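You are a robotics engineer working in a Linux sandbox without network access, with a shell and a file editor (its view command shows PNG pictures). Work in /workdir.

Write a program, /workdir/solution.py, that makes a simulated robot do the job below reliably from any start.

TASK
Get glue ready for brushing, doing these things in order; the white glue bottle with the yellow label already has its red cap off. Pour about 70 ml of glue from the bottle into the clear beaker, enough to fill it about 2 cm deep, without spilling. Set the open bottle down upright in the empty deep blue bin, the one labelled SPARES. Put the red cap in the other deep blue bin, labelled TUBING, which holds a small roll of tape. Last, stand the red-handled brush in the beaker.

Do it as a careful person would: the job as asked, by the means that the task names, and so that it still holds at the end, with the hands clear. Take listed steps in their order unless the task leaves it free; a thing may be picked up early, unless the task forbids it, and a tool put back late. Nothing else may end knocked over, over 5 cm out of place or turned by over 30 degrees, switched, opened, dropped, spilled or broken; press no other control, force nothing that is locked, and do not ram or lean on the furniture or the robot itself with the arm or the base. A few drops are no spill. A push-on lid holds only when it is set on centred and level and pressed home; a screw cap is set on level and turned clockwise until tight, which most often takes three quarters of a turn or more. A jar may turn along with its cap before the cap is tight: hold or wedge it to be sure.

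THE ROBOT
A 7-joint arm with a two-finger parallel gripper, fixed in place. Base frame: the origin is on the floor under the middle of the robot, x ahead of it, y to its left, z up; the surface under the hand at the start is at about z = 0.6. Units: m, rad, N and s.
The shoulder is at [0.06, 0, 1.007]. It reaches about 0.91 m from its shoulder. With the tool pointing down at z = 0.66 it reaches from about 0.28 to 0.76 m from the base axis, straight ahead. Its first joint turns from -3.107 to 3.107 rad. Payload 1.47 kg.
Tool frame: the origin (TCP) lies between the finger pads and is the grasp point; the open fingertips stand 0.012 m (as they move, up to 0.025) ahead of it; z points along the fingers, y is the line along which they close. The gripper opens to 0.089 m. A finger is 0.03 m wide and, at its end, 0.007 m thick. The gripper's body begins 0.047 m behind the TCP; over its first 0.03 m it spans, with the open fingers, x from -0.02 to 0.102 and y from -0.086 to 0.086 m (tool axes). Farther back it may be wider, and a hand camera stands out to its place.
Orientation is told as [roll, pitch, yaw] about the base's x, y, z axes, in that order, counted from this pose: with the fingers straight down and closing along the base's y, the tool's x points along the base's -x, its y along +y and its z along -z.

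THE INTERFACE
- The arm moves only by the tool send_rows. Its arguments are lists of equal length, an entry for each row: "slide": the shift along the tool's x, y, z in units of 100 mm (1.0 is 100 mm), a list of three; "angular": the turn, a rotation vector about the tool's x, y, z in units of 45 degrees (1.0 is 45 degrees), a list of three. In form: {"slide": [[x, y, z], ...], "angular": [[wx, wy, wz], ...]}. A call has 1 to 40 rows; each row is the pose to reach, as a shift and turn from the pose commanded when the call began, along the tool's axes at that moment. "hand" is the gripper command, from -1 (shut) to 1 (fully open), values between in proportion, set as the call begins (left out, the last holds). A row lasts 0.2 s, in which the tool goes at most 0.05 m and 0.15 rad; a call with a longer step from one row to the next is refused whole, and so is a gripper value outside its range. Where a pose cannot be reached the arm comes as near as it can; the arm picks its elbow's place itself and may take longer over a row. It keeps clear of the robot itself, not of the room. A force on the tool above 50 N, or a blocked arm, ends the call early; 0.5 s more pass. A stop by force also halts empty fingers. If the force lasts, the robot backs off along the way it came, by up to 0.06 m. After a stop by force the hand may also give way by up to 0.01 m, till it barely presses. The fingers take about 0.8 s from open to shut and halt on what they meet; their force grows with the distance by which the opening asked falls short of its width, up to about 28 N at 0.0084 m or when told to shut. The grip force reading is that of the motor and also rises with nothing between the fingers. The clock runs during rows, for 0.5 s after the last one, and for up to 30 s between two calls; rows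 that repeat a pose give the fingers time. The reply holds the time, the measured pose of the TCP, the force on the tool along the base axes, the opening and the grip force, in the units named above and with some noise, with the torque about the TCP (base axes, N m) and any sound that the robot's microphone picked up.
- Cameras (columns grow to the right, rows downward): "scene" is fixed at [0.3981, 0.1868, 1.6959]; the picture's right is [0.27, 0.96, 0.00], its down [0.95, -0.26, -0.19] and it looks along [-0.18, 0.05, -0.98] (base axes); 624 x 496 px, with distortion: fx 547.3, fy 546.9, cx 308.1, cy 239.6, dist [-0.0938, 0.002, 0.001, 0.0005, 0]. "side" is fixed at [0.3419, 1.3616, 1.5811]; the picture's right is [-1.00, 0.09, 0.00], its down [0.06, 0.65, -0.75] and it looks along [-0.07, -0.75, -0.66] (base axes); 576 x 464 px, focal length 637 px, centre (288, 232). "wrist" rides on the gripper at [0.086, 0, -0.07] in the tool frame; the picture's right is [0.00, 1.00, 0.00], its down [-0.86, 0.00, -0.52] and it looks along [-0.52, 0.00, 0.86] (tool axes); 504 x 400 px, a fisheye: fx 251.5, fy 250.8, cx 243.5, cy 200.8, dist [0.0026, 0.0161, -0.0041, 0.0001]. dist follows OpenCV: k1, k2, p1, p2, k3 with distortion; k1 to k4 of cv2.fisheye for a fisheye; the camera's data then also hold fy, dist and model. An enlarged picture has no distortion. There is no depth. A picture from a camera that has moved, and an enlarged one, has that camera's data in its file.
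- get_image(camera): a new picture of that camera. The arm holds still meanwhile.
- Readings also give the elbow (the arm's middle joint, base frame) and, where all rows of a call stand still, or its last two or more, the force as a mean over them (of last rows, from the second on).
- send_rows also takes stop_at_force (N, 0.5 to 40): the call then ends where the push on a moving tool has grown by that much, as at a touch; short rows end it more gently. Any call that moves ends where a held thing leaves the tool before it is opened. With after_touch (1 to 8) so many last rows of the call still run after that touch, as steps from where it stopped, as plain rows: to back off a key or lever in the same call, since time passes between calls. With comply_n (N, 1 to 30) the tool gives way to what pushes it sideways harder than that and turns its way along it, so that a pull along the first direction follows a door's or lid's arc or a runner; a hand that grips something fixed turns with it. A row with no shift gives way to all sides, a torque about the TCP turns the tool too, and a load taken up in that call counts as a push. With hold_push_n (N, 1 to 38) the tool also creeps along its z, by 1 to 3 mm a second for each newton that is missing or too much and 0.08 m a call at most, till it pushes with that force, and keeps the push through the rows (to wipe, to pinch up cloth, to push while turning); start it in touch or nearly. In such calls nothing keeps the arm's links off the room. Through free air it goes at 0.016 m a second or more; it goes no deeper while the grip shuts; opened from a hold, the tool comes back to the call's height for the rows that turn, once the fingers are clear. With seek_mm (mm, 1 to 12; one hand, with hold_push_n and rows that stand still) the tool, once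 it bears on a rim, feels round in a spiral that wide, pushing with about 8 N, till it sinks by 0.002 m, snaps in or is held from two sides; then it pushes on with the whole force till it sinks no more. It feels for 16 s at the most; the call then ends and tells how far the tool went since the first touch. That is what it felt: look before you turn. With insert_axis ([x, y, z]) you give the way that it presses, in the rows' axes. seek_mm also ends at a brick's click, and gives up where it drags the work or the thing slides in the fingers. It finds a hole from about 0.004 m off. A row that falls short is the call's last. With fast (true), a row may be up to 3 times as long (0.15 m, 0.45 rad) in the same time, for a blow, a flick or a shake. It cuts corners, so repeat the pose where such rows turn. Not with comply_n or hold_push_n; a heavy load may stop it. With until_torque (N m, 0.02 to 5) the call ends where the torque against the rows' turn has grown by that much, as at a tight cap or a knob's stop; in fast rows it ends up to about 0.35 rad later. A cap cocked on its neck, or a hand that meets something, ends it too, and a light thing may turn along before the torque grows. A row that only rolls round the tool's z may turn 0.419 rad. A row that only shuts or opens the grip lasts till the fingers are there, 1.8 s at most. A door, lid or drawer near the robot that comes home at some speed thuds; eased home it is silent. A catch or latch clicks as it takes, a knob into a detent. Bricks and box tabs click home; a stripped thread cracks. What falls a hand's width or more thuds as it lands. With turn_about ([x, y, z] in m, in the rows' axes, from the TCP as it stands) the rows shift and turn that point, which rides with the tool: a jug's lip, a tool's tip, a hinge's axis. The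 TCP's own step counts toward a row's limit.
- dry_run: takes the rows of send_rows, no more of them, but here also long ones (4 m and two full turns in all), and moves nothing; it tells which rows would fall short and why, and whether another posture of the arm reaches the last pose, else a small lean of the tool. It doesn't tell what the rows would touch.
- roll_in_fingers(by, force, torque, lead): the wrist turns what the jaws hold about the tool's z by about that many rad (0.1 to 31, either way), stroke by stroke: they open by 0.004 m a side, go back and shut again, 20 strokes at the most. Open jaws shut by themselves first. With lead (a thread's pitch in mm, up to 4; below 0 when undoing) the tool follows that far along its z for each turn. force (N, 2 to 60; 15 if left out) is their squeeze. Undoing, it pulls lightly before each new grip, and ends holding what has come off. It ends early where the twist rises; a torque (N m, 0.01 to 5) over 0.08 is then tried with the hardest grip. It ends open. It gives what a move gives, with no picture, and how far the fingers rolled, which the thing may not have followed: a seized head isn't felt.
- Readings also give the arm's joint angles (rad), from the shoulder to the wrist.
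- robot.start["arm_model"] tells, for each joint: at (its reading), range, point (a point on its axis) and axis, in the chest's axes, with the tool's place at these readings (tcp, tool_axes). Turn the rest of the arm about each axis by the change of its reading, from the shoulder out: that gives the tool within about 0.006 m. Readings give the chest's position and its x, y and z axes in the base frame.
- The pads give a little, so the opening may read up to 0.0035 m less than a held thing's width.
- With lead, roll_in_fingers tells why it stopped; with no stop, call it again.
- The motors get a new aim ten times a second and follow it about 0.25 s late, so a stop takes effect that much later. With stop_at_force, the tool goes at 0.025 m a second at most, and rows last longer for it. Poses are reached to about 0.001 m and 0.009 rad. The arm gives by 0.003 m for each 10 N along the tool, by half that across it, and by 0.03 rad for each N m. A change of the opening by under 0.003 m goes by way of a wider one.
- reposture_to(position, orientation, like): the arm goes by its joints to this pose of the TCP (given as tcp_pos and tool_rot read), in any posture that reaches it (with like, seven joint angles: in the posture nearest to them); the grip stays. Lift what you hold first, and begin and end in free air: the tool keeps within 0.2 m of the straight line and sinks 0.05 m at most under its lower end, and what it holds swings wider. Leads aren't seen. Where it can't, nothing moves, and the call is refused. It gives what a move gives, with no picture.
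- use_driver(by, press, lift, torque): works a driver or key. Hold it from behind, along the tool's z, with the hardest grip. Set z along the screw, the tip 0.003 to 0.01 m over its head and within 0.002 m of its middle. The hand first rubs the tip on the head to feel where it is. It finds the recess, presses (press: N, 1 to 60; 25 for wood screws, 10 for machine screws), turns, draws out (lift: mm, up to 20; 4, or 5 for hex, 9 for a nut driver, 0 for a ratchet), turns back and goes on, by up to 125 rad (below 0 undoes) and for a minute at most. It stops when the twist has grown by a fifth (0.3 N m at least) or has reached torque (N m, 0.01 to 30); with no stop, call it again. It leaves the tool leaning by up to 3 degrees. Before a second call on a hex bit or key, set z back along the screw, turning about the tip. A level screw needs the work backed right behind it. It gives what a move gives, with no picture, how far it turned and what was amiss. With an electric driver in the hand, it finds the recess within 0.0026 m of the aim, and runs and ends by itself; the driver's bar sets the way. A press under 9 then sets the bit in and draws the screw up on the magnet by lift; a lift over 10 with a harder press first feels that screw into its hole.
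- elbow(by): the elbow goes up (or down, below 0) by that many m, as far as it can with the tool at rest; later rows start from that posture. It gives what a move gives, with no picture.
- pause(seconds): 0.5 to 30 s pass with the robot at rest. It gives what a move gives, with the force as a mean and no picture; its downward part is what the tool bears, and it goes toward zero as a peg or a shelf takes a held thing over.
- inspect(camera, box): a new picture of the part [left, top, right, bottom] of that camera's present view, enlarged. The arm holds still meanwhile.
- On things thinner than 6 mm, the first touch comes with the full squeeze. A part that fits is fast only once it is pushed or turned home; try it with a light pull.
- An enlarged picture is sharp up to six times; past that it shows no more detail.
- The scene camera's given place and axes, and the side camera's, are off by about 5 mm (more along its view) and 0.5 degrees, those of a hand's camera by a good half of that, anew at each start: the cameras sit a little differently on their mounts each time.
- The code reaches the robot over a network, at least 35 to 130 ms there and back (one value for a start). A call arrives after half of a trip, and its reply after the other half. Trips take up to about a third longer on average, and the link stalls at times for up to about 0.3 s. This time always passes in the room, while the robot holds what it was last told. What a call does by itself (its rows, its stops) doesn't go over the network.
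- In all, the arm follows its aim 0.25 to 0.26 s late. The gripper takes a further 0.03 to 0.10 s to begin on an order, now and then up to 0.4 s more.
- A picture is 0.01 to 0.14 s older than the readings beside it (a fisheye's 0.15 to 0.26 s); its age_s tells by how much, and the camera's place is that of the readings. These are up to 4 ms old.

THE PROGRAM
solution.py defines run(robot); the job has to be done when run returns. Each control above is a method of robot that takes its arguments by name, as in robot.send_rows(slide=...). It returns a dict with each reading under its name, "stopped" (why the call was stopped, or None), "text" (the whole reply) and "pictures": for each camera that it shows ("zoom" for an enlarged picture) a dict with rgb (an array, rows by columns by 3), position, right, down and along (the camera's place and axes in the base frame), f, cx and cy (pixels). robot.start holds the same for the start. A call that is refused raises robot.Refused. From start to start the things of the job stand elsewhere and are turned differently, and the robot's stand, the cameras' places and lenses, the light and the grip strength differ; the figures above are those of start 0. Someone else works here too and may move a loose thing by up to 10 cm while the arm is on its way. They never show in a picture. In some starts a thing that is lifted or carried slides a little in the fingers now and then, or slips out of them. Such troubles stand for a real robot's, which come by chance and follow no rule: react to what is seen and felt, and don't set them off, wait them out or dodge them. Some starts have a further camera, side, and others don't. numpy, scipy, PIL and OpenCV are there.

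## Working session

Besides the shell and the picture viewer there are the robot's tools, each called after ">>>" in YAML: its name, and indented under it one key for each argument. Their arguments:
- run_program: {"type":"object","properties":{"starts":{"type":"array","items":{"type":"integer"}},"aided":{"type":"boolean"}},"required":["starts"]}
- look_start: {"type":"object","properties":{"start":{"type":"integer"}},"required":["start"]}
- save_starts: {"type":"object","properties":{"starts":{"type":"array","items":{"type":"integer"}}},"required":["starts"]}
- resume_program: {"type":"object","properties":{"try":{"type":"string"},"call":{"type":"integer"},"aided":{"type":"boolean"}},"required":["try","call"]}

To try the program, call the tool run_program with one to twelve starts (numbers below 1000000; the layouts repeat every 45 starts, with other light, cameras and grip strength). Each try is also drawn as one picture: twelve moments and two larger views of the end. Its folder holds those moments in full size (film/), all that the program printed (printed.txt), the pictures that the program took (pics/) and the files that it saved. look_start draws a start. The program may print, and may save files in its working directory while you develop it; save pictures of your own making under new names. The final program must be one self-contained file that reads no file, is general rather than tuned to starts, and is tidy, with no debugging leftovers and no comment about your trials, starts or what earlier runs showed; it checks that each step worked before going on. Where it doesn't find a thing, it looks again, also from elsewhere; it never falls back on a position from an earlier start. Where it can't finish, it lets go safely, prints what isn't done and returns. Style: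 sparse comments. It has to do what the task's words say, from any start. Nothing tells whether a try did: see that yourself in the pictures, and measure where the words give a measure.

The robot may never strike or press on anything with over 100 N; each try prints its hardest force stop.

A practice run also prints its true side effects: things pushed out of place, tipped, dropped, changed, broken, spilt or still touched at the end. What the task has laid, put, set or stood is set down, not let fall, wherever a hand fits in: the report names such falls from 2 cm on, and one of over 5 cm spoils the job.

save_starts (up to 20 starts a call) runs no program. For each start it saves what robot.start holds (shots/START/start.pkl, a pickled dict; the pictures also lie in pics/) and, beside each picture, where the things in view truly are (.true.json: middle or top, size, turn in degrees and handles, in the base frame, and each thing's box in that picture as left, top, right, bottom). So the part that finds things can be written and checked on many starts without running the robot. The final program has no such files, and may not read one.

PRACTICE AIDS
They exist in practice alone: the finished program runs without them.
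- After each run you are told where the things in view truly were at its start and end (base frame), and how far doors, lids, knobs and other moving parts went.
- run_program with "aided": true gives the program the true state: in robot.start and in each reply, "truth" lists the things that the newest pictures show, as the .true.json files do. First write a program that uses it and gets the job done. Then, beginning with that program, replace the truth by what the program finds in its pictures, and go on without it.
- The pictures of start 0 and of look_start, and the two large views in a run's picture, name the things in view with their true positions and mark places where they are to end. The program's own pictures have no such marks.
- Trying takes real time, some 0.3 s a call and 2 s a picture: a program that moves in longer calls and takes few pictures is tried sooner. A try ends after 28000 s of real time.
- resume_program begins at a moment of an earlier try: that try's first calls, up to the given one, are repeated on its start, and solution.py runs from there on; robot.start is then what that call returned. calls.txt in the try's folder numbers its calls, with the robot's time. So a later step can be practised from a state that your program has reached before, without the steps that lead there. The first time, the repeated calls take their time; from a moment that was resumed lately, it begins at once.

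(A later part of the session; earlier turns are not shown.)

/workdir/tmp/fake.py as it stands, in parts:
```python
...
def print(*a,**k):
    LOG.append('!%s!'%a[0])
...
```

>>> run_program:
  starts: [172,173,174,175,176,177,178,179,180,181,182,183]

```text
start 172: the program ran to its end; ended at 634 s after 243 calls; force stops 0; side effects: none; picture: runs/039_start172/film.png
truly, at the start (base frame, m): glue bottle middle [0.507, 0.352, 0.666], turned -43.0 degrees; lab beaker middle [0.395, 0.376, 0.647], turned 28.0 degrees; shelf bin top [0.202, 0.624, 0.604], turned 42.0 degrees; glue bottle cap middle [0.327, 0.168, 0.608], turned -135.0 degrees; shelf bin top [0.126, 0.421, 0.604], turned -135.0 degrees; glue brush middle [0.583, 0.507, 0.606], turned 37.0 degrees; tubing bin middle [0.126, 0.421, 0.662], turned -135.0 degrees; insulating tape middle [0.084, 0.463, 0.613], turned -135.0 degrees; spares bin middle [0.202, 0.624, 0.662], turned 42.0 degrees; maroon dust sheet middle [-0.18, 0.599, 0.67]
truly, at the end (base frame, m): glue bottle middle [0.224, 0.614, 0.67], turned 16.0 degrees; lab beaker middle [0.395, 0.376, 0.647], turned 28.0 degrees; shelf bin top [0.202, 0.624, 0.604], turned 42.0 degrees; glue bottle cap middle [0.124, 0.385, 0.612], turned -20.0 degrees; shelf bin top [0.126, 0.421, 0.604], turned -135.0 degrees; glue brush middle [0.408, 0.364, 0.678], turned 132.0 degrees; tubing bin middle [0.126, 0.421, 0.662], turned -135.0 degrees; spares bin middle [0.202, 0.624, 0.662], turned 42.0 degrees; blue parts bin middle [0.405, 0.706, 0.637], turned -124.0 degrees; spanner middle [0.417, 0.697, 0.608], turned -47.0 degrees; insulating tape middle [0.084, 0.463, 0.613], turned -135.0 degrees
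Poured 75 ml by weight.
Trying again: the brush slipped out of the fingers.
Trying again: the arm stopped: stopped in row 16: the force on the tool changed by as much as was asked; the commanded pose now lies on the row's line, as far along as the tool got.
All four steps are done.

start 173: the program ran to its end; ended at 549 s after 186 calls; force stops 0; side effects: none; picture: runs/039_start173/film.png
truly, at the start (base frame, m): glue bottle middle [0.386, 0.242, 0.666], turned 148.0 degrees; lab beaker middle [0.315, 0.431, 0.647], turned -135.0 degrees; shelf bin top [0.217, 0.612, 0.604], turned 66.0 degrees; glue bottle cap middle [0.256, 0.239, 0.608], turned -135.0 degrees; shelf bin top [0.056, 0.491, 0.604], turned -135.0 degrees; glue brush middle [0.547, 0.489, 0.606], turned 138.0 degrees; tubing bin middle [0.056, 0.491, 0.662], turned -135.0 degrees; insulating tape middle [0.013, 0.534, 0.613], turned -135.0 degrees; spares bin middle [0.217, 0.612, 0.662], turned 66.0 degrees
truly, at the end (base frame, m): glue bottle middle [0.233, 0.606, 0.67], turned -88.0 degrees; lab beaker middle [0.315, 0.431, 0.647], turned -135.0 degrees; shelf bin top [0.217, 0.612, 0.604], turned 66.0 degrees; glue bottle cap middle [0.045, 0.447, 0.612], turned -39.0 degrees; shelf bin top [0.056, 0.491, 0.604], turned -135.0 degrees; glue brush middle [0.298, 0.437, 0.678], turned -26.0 degrees; spares bin middle [0.217, 0.612, 0.662], turned 66.0 degrees; tubing bin middle [0.056, 0.491, 0.662], turned -135.0 degrees; insulating tape middle [0.013, 0.534, 0.613], turned -135.0 degrees; blue parts bin middle [0.334, 0.778, 0.637], turned -124.0 degrees; spanner middle [0.346, 0.769, 0.608], turned -47.0 degrees
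Poured 70 ml by weight.
All four steps are done.

start 174: the program ran to its end; ended at 493 s after 200 calls; force stops 0; side effects: none; picture: runs/039_start174/film.png
truly, at the start (base frame, m): glue bottle middle [0.312, 0.442, 0.666], turned -45.0 degrees; lab beaker middle [0.528, 0.441, 0.647], turned -112.0 degrees; shelf bin top [0.195, 0.706, 0.604], turned -125.0 degrees; glue bottle cap middle [0.255, 0.31, 0.608], turned -135.0 degrees; shelf bin top [0.055, 0.563, 0.604], turned -135.0 degrees; glue brush middle [0.47, 0.615, 0.606], turned -64.0 degrees; maroon dust sheet middle [-0.145, 0.635, 0.67]; tubing bin middle [0.055, 0.563, 0.662], turned -135.0 degrees; insulating tape middle [0.013, 0.605, 0.613], turned -135.0 degrees
truly, at the end (base frame, m): glue bottle middle [0.179, 0.719, 0.67], turned 59.0 degrees; lab beaker middle [0.529, 0.443, 0.647], turned -111.0 degrees; glue bottle cap middle [0.054, 0.526, 0.612], turned 100.0 degrees; shelf bin top [0.055, 0.563, 0.604], turned -135.0 degrees; glue brush middle [0.523, 0.458, 0.678], turned -72.0 degrees
Poured 67 ml by weight.
Trying again: something has moved at the brush.
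All four steps are done.

start 175: the program ran to its end; ended at 496 s after 209 calls; force stops 0; side effects: none; picture: runs/039_start175/film.png
truly, at the start (base frame, m): glue bottle middle [0.362, 0.269, 0.666], turned -42.0 degrees; lab beaker middle [0.508, 0.448, 0.647], turned 35.0 degrees; shelf bin top [0.259, 0.472, 0.604], turned -135.0 degrees; glue bottle cap middle [0.339, 0.099, 0.608], turned -135.0 degrees; shelf bin top [0.139, 0.351, 0.604], turned -135.0 degrees; glue brush middle [0.619, 0.361, 0.606], turned -57.0 degrees; spares bin middle [0.259, 0.472, 0.662], turned -135.0 degrees
truly, at the end (base frame, m): glue bottle middle [0.246, 0.486, 0.67], turned 52.0 degrees; lab beaker middle [0.508, 0.448, 0.647], turned 35.0 degrees; shelf bin top [0.259, 0.472, 0.604], turned -135.0 degrees; glue bottle cap middle [0.132, 0.304, 0.612], turned 160.0 degrees; shelf bin top [0.139, 0.351, 0.604], turned -135.0 degrees; glue brush middle [0.5, 0.463, 0.678], turned -56.0 degrees; blue parts bin middle [0.418, 0.637, 0.637], turned -124.0 degrees; spanner middle [0.43, 0.628, 0.608], turned -47.0 degrees; spares bin middle [0.259, 0.472, 0.662], turned -135.0 degrees; tubing bin middle [0.139, 0.351, 0.662], turned -135.0 degrees
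Poured 69 ml by weight.
Trying again: something has moved at the brush.
All four steps are done.

start 176: the program ran to its end; ended at 461 s after 178 calls; force stops 0; side effects: none; picture: runs/039_start176/film.png
truly, at the start (base frame, m): glue bottle middle [0.383, 0.153, 0.666], turned 40.0 degrees; lab beaker middle [0.466, 0.294, 0.647], turned 67.0 degrees; shelf bin top [0.245, 0.509, 0.604], turned 51.0 degrees; glue bottle cap middle [0.306, 0.137, 0.608], turned -135.0 degrees; shelf bin top [0.106, 0.389, 0.604], turned -135.0 degrees; glue brush middle [0.585, 0.429, 0.606], turned 88.0 degrees; tubing bin middle [0.106, 0.389, 0.662], turned -135.0 degrees; insulating tape middle [0.064, 0.431, 0.613], turned -135.0 degrees; spares bin middle [0.245, 0.509, 0.662], turned 51.0 degrees; maroon dust sheet middle [-0.145, 0.564, 0.67]
truly, at the end (base frame, m): glue bottle middle [0.262, 0.495, 0.67], turned 140.0 degrees; lab beaker middle [0.466, 0.294, 0.647], turned 67.0 degrees; shelf bin top [0.245, 0.509, 0.604], turned 51.0 degrees; glue bottle cap middle [0.096, 0.344, 0.612], turned 150.0 degrees; shelf bin top [0.106, 0.389, 0.604], turned -135.0 degrees; glue brush middle [0.474, 0.28, 0.678], turned 117.0 degrees; spares bin middle [0.245, 0.509, 0.662], turned 51.0 degrees; tubing bin middle [0.106, 0.389, 0.662], turned -135.0 degrees
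Poured 66 ml by weight.
All four steps are done.

start 177: the program ran to its end; ended at 340 s after 138 calls; force stops 0; side effects: none; picture: runs/039_start177/film.png
truly, at the start (base frame, m): glue bottle middle [0.356, 0.31, 0.666], turned 153.0 degrees; lab beaker middle [0.684, 0.448, 0.647], turned -54.0 degrees; shelf bin top [0.253, 0.648, 0.604], turned 46.0 degrees; glue bottle cap middle [0.392, 0.222, 0.608], turned -135.0 degrees; shelf bin top [0.191, 0.474, 0.604], turned -135.0 degrees; glue brush middle [0.486, 0.426, 0.606], turned -76.0 degrees
truly, at the end (base frame, m): glue bottle middle [0.267, 0.663, 0.67], turned -50.0 degrees; lab beaker middle [0.685, 0.448, 0.647], turned -54.0 degrees; shelf bin top [0.253, 0.648, 0.604], turned 46.0 degrees; glue bottle cap middle [0.192, 0.439, 0.612], turned 61.0 degrees; shelf bin top [0.191, 0.474, 0.604], turned -135.0 degrees; glue brush middle [0.703, 0.45, 0.679], turned -173.0 degrees
Poured 67 ml by weight.
All four steps are done.

start 178: the program ran to its end; ended at 928 s after 259 calls; force stops 0; side effects: none; picture: runs/039_start178/film.png
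truly, at the start (base frame, m): glue bottle middle [0.286, -0.45, 0.666], turned 103.0 degrees; lab beaker middle [0.446, -0.3, 0.647], turned -122.0 degrees; shelf bin top [0.584, -0.133, 0.604], turned 135.0 degrees; glue bottle cap middle [0.211, -0.213, 0.608], turned 135.0 degrees; shelf bin top [0.464, -0.013, 0.604], turned 135.0 degrees; glue brush middle [0.478, -0.496, 0.606], turned -9.0 degrees; tubing bin middle [0.464, -0.013, 0.662], turned 135.0 degrees; spares bin middle [0.584, -0.133, 0.662], turned 135.0 degrees; insulating tape middle [0.506, 0.03, 0.613], turned 135.0 degrees; maroon dust sheet middle [0.529, 0.18, 0.67]
truly, at the end (base frame, m): glue bottle middle [0.593, -0.146, 0.67], turned -169.0 degrees; lab beaker middle [0.446, -0.3, 0.647], turned -122.0 degrees; glue bottle cap middle [0.421, -0.006, 0.612], turned -122.0 degrees; shelf bin top [0.464, -0.013, 0.604], turned 135.0 degrees; glue brush middle [0.462, -0.297, 0.678], turned -164.0 degrees; spares bin middle [0.584, -0.133, 0.662], turned 135.0 degrees; tubing bin middle [0.464, -0.013, 0.662], turned 135.0 degrees; blue parts bin middle [0.75, -0.291, 0.637], turned 146.0 degrees; spanner middle [0.74, -0.304, 0.608], turned -137.0 degrees; insulating tape middle [0.506, 0.03, 0.613], turned 135.0 degrees
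Trying again: something has moved at the beaker.
Poured 69 ml by weight.
All four steps are done.

start 179: the program ran to its end; ended at 389 s after 161 calls; force stops 0; side effects: none; picture: runs/039_start179/film.png
truly, at the start (base frame, m): glue bottle middle [0.319, 0.294, 0.666], turned -111.0 degrees; lab beaker middle [0.586, 0.417, 0.647], turned 52.0 degrees; shelf bin top [0.195, 0.593, 0.604], turned -135.0 degrees; glue bottle cap middle [0.275, 0.22, 0.608], turned -135.0 degrees; shelf bin top [0.075, 0.472, 0.604], turned -135.0 degrees; glue brush middle [0.48, 0.473, 0.606], turned -124.0 degrees; tubing bin middle [0.075, 0.472, 0.662], turned -135.0 degrees; spares bin middle [0.195, 0.593, 0.662], turned -135.0 degrees; insulating tape middle [0.032, 0.515, 0.613], turned -135.0 degrees
truly, at the end (base frame, m): glue bottle middle [0.185, 0.616, 0.67], turned -10.0 degrees; lab beaker middle [0.586, 0.417, 0.647], turned 52.0 degrees; shelf bin top [0.195, 0.593, 0.604], turned -135.0 degrees; glue bottle cap middle [0.064, 0.429, 0.612], turned -31.0 degrees; glue brush middle [0.606, 0.409, 0.683], turned 149.0 degrees
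Poured 71 ml by weight.
All four steps are done.

start 180: the program ran to its end; ended at 517 s after 214 calls; force stops 0; side effects: none; picture: runs/039_start180/film.png
truly, at the start (base frame, m): glue bottle middle [0.342, 0.117, 0.666], turned 20.0 degrees; lab beaker middle [0.279, 0.429, 0.647], turned -130.0 degrees; shelf bin top [0.146, 0.604, 0.604], turned -139.0 degrees; glue bottle cap middle [0.22, 0.204, 0.608], turned -135.0 degrees; shelf bin top [0.02, 0.457, 0.604], turned -135.0 degrees; glue brush middle [0.589, 0.363, 0.606], turned -106.0 degrees
truly, at the end (base frame, m): glue bottle middle [0.138, 0.597, 0.67], turned 92.0 degrees; lab beaker middle [0.279, 0.429, 0.647], turned -130.0 degrees; glue bottle cap middle [0.01, 0.411, 0.612], turned -51.0 degrees; shelf bin top [0.02, 0.457, 0.604], turned -135.0 degrees; glue brush middle [0.265, 0.44, 0.678], turned -48.0 degrees; spares bin middle [0.146, 0.604, 0.662], turned -139.0 degrees; tubing bin middle [0.02, 0.457, 0.662], turned -135.0 degrees; blue parts bin middle [0.298, 0.743, 0.637], turned -124.0 degrees; insulating tape middle [-0.023, 0.499, 0.613], turned -135.0 degrees; spanner middle [0.311, 0.733, 0.608], turned -47.0 degrees
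Poured 75 ml by weight.
All four steps are done.

start 181: the program ran to its end; ended at 715 s after 322 calls; force stops 0; side effects: none; picture: runs/039_start181/film.png
truly, at the start (base frame, m): glue bottle middle [0.398, 0.35, 0.666], turned 158.0 degrees; lab beaker middle [0.592, 0.361, 0.647], turned -20.0 degrees; shelf bin top [0.334, 0.561, 0.604], turned -150.0 degrees; glue bottle cap middle [0.412, 0.154, 0.608], turned -135.0 degrees; shelf bin top [0.212, 0.406, 0.604], turned -135.0 degrees; glue brush middle [0.616, 0.538, 0.606], turned -141.0 degrees; tubing bin middle [0.212, 0.406, 0.662], turned -135.0 degrees; spares bin middle [0.334, 0.561, 0.662], turned -150.0 degrees; insulating tape middle [0.17, 0.448, 0.613], turned -135.0 degrees
truly, at the end (base frame, m): glue bottle middle [0.329, 0.577, 0.67], turned 133.0 degrees; lab beaker middle [0.592, 0.362, 0.647], turned -20.0 degrees; shelf bin top [0.334, 0.561, 0.604], turned -150.0 degrees; glue bottle cap middle [0.215, 0.368, 0.612], turned 148.0 degrees; shelf bin top [0.212, 0.406, 0.604], turned -135.0 degrees; glue brush middle [0.605, 0.374, 0.678], turned -128.0 degrees; spares bin middle [0.334, 0.561, 0.662], turned -150.0 degrees; spanner middle [0.503, 0.683, 0.608], turned -47.0 degrees; blue parts bin middle [0.491, 0.692, 0.637], turned -124.0 degrees
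Trying again: something has moved at the beaker.
Trying again: something has moved at the beaker.
Poured 73 ml by weight.
Trying again: something has moved at the bottle.
Trying again: the bottle slipped out of the fingers.
Trying again: something has moved at the brush.
Trying again: the brush slipped out of the fingers.
All four steps are done.

start 182: the program ran to its end; ended at 478 s after 178 calls; force stops 0; side effects: none; picture: runs/039_start182/film.png
truly, at the start (base frame, m): glue bottle middle [0.487, 0.22, 0.666], turned -74.0 degrees; lab beaker middle [0.455, 0.535, 0.647], turned 169.0 degrees; shelf bin top [0.222, 0.566, 0.604], turned -135.0 degrees; glue bottle cap middle [0.302, 0.193, 0.608], turned -135.0 degrees; shelf bin top [0.102, 0.445, 0.604], turned -135.0 degrees; glue brush middle [0.625, 0.44, 0.606], turned -85.0 degrees; maroon dust sheet middle [-0.109, 0.529, 0.67]; tubing bin middle [0.102, 0.445, 0.662], turned -135.0 degrees; insulating tape middle [0.059, 0.488, 0.613], turned -135.0 degrees; spares bin middle [0.222, 0.566, 0.662], turned -135.0 degrees
truly, at the end (base frame, m): glue bottle middle [0.218, 0.589, 0.67], turned 42.0 degrees; lab beaker middle [0.455, 0.536, 0.647], turned 169.0 degrees; shelf bin top [0.222, 0.566, 0.604], turned -135.0 degrees; glue bottle cap middle [0.092, 0.403, 0.612], turned -21.0 degrees; shelf bin top [0.102, 0.445, 0.604], turned -135.0 degrees; glue brush middle [0.462, 0.52, 0.678], turned 120.0 degrees; spares bin middle [0.222, 0.566, 0.662], turned -135.0 degrees; blue parts bin middle [0.38, 0.731, 0.637], turned -124.0 degrees; spanner middle [0.393, 0.722, 0.608], turned -47.0 degrees
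Poured 69 ml by weight.
All four steps are done.

start 183: the program ran to its end; ended at 444 s after 171 calls; force stops 0; side effects: none; picture: runs/039_start183/film.png
truly, at the start (base frame, m): glue bottle middle [0.379, 0.192, 0.666], turned -152.0 degrees; lab beaker middle [0.567, 0.641, 0.647], turned 5.0 degrees; shelf bin top [0.221, 0.643, 0.604], turned 50.0 degrees; glue bottle cap middle [0.332, 0.233, 0.608], turned -135.0 degrees; shelf bin top [0.132, 0.486, 0.604], turned -135.0 degrees; glue brush middle [0.625, 0.44, 0.606], turned 29.0 degrees
truly, at the end (base frame, m): glue bottle middle [0.261, 0.627, 0.67], turned -31.0 degrees; lab beaker middle [0.567, 0.64, 0.647], turned 5.0 degrees; shelf bin top [0.221, 0.643, 0.604], turned 50.0 degrees; glue bottle cap middle [0.13, 0.451, 0.612], turned -59.0 degrees; shelf bin top [0.132, 0.486, 0.604], turned -135.0 degrees; glue brush middle [0.569, 0.623, 0.678], turned 91.0 degrees; blue parts bin middle [0.411, 0.772, 0.637], turned -124.0 degrees; spanner middle [0.423, 0.762, 0.608], turned -47.0 degrees; spares bin middle [0.221, 0.643, 0.662], turned 50.0 degrees
Poured 77 ml by weight.
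All four steps are done.
```

```bash
cd /workdir && cmp solution.py runs/039_start183/solution.py && echo same && OMP_NUM_THREADS=2 python3 tmp/t50.py 039 "{172:(.395,.376),173:(.315,.431),174:(.529,.442),175:(.508,.448),176:(.466,.294),177:(.685,.448),178:(.446,-.3),179:(.586,.417),180:(.279,.429),181:(.592,.362),182:(.455,.536),183:(.567,.64)}" 2>/dev/null; python3 - <<'EOF'
import cv2,numpy as np
T=[]
for s in range(172,184):
    im=cv2.imread(f'/workdir/runs/039_start{s}/film.png')[600:1000]
    t=cv2.resize(np.hstack([im[:,68:572],im[:,708:1212]]),None,fx=.6,fy=.6,interpolation=cv2.INTER_AREA);cv2.putText(t,str(s),(5,20),0,.7,(0,0,255),2);T.append(t)
    L=[l.split() for l in open(f'/workdir/runs/039_start{s}/calls.txt')];t=[float(l[1]) for l in L if l[0].isdigit()]
    print(s,'rounds',sum(1 for l,a,b in zip(L[1:],t,t[1:]) if l[3]=='pause' and b-a>9.9)//6-1,end=' | ')
cv2.imwrite('/workdir/tmp/ends039.png',np.vstack([np.hstack(T[k:k+3]) for k in range(0,12,3)]))
EOF
grep -n "#" solution.py
```

```text
same
172 13 depth mm [17.  19.  21.  20.  19.5 19.5 19.5 19.  19.  18.5 18.5 19.5 19.5] median 19.500000000000014
173 6 depth mm [19.  20.  19.5 20.  20.  13.5] median 19.750000000000014
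174 7 depth mm [20.5 16.5 16.5 16.5 16.  16.5 15.5] median 16.50000000000001
175 0 depth mm [] median None
176 6 depth mm [17.  15.5 16.5 17.5 17.5 17.5] median 17.25000000000001
177 3 depth mm [16.  12.  15.5] median 15.50000000000001
178 4 depth mm [20.5 18.5 18.  18.5] median 18.50000000000001
179 3 depth mm [18.  14.  18.5] median 18.00000000000001
180 11 depth mm [21.  18.5 16.  16.  19.  19.5 20.  19.5 20.  20.  18.5] median 19.500000000000014
181 18 depth mm [18.5 19.  18.5 17.5 18.  19.5 18.5 18.5 18.5 18.5 17.  18.  17.5 18.
 17.5 18.5 18.  18. ] median 18.25000000000001
182 5 depth mm [19.5 18.  20.  19.  20.5] median 19.500000000000014
183 5 depth mm [19.  18.5 21.  19.5 21.5] median 19.500000000000014
172 rounds 3 | 173 rounds 3 | 174 rounds 2 | 175 rounds 2 | 176 rounds 2 | 177 rounds 1 | 178 rounds 7 | 179 rounds 1 | 180 rounds 2 | 181 rounds 2 | 182 rounds 2 | 183 rounds 2 | 19:# Fixed furniture in the table's frame (origin at its near right corner): x0, x1, y0, y1, top.
23:# The robot's own stand, in the base frame.
37:# The brush's x runs from its middle toward the bristles: x and half width.
48:# Spots of the table's frame to look at, and from which side.
58:# The hand camera in the tool frame: its right, down and along, and its place.
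60:# The outline that one wide-open finger shows to the hand camera, in the tool frame.
658:        # A neighbour's wall is easily taken for the bin's own.
1029:# Where the bottle points, its roll about its axis, how much higher than needed it is held, and its tilt on arrival.
1154:# How a thing is told: the score that convinces anywhere, the score that confirms its known place,
1155:# its telling points and the share of them that a picture must show, and what it might be taken for.
1274:            # Only the hand camera tells a bin's front from its back.
1632:            # A turn of the bottle in the fingers is only seen to within a few degrees.
```

View /workdir/tmp/m.png

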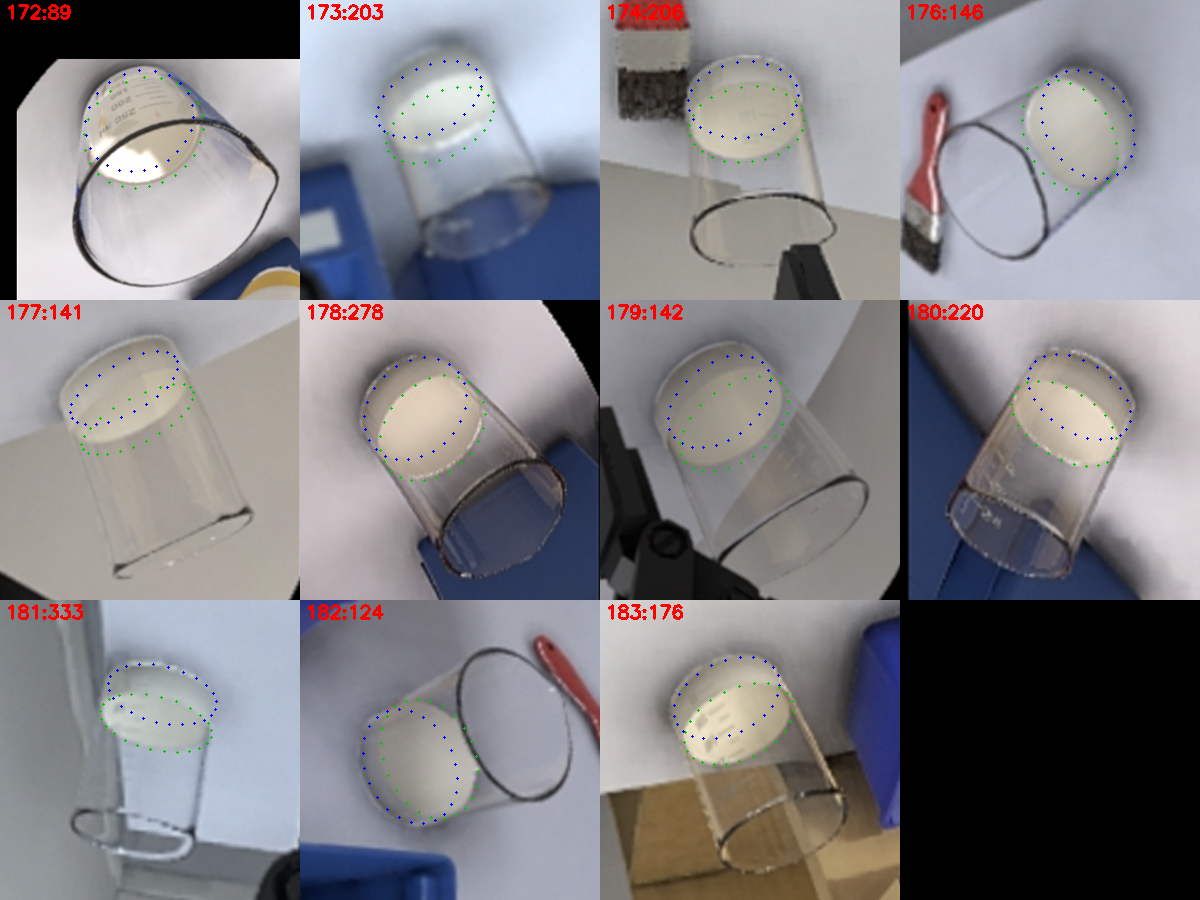

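View /workdir/tmp/ends039.png

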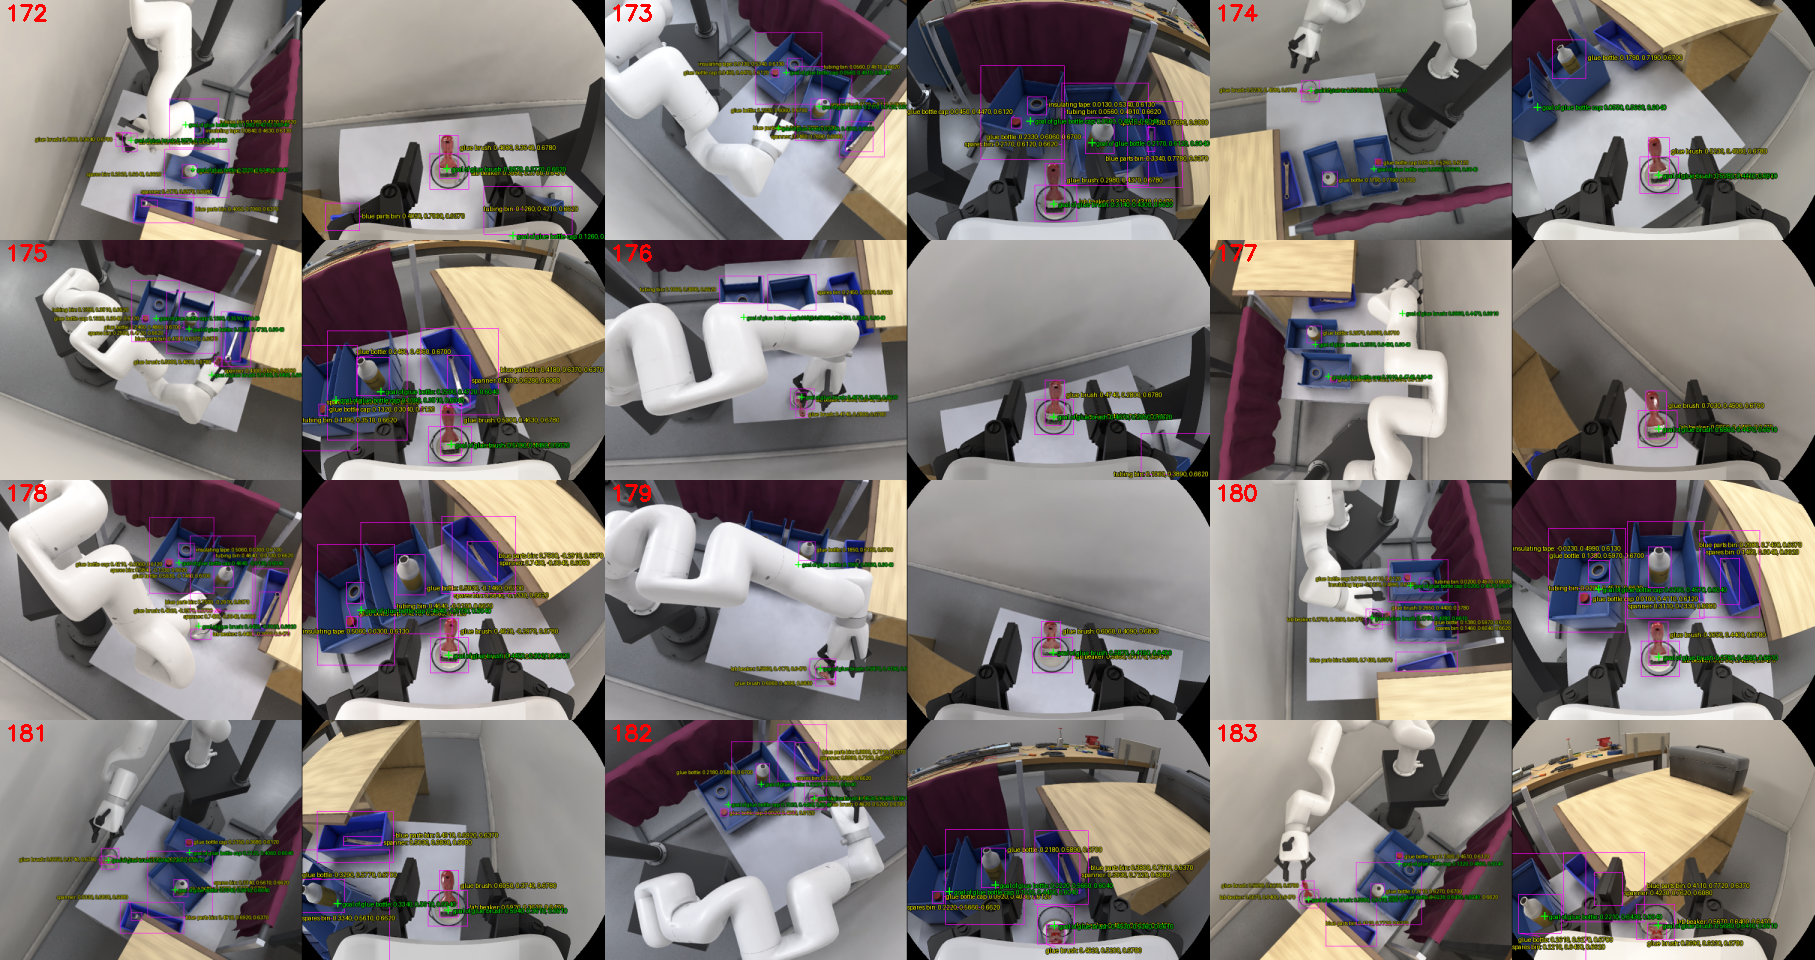

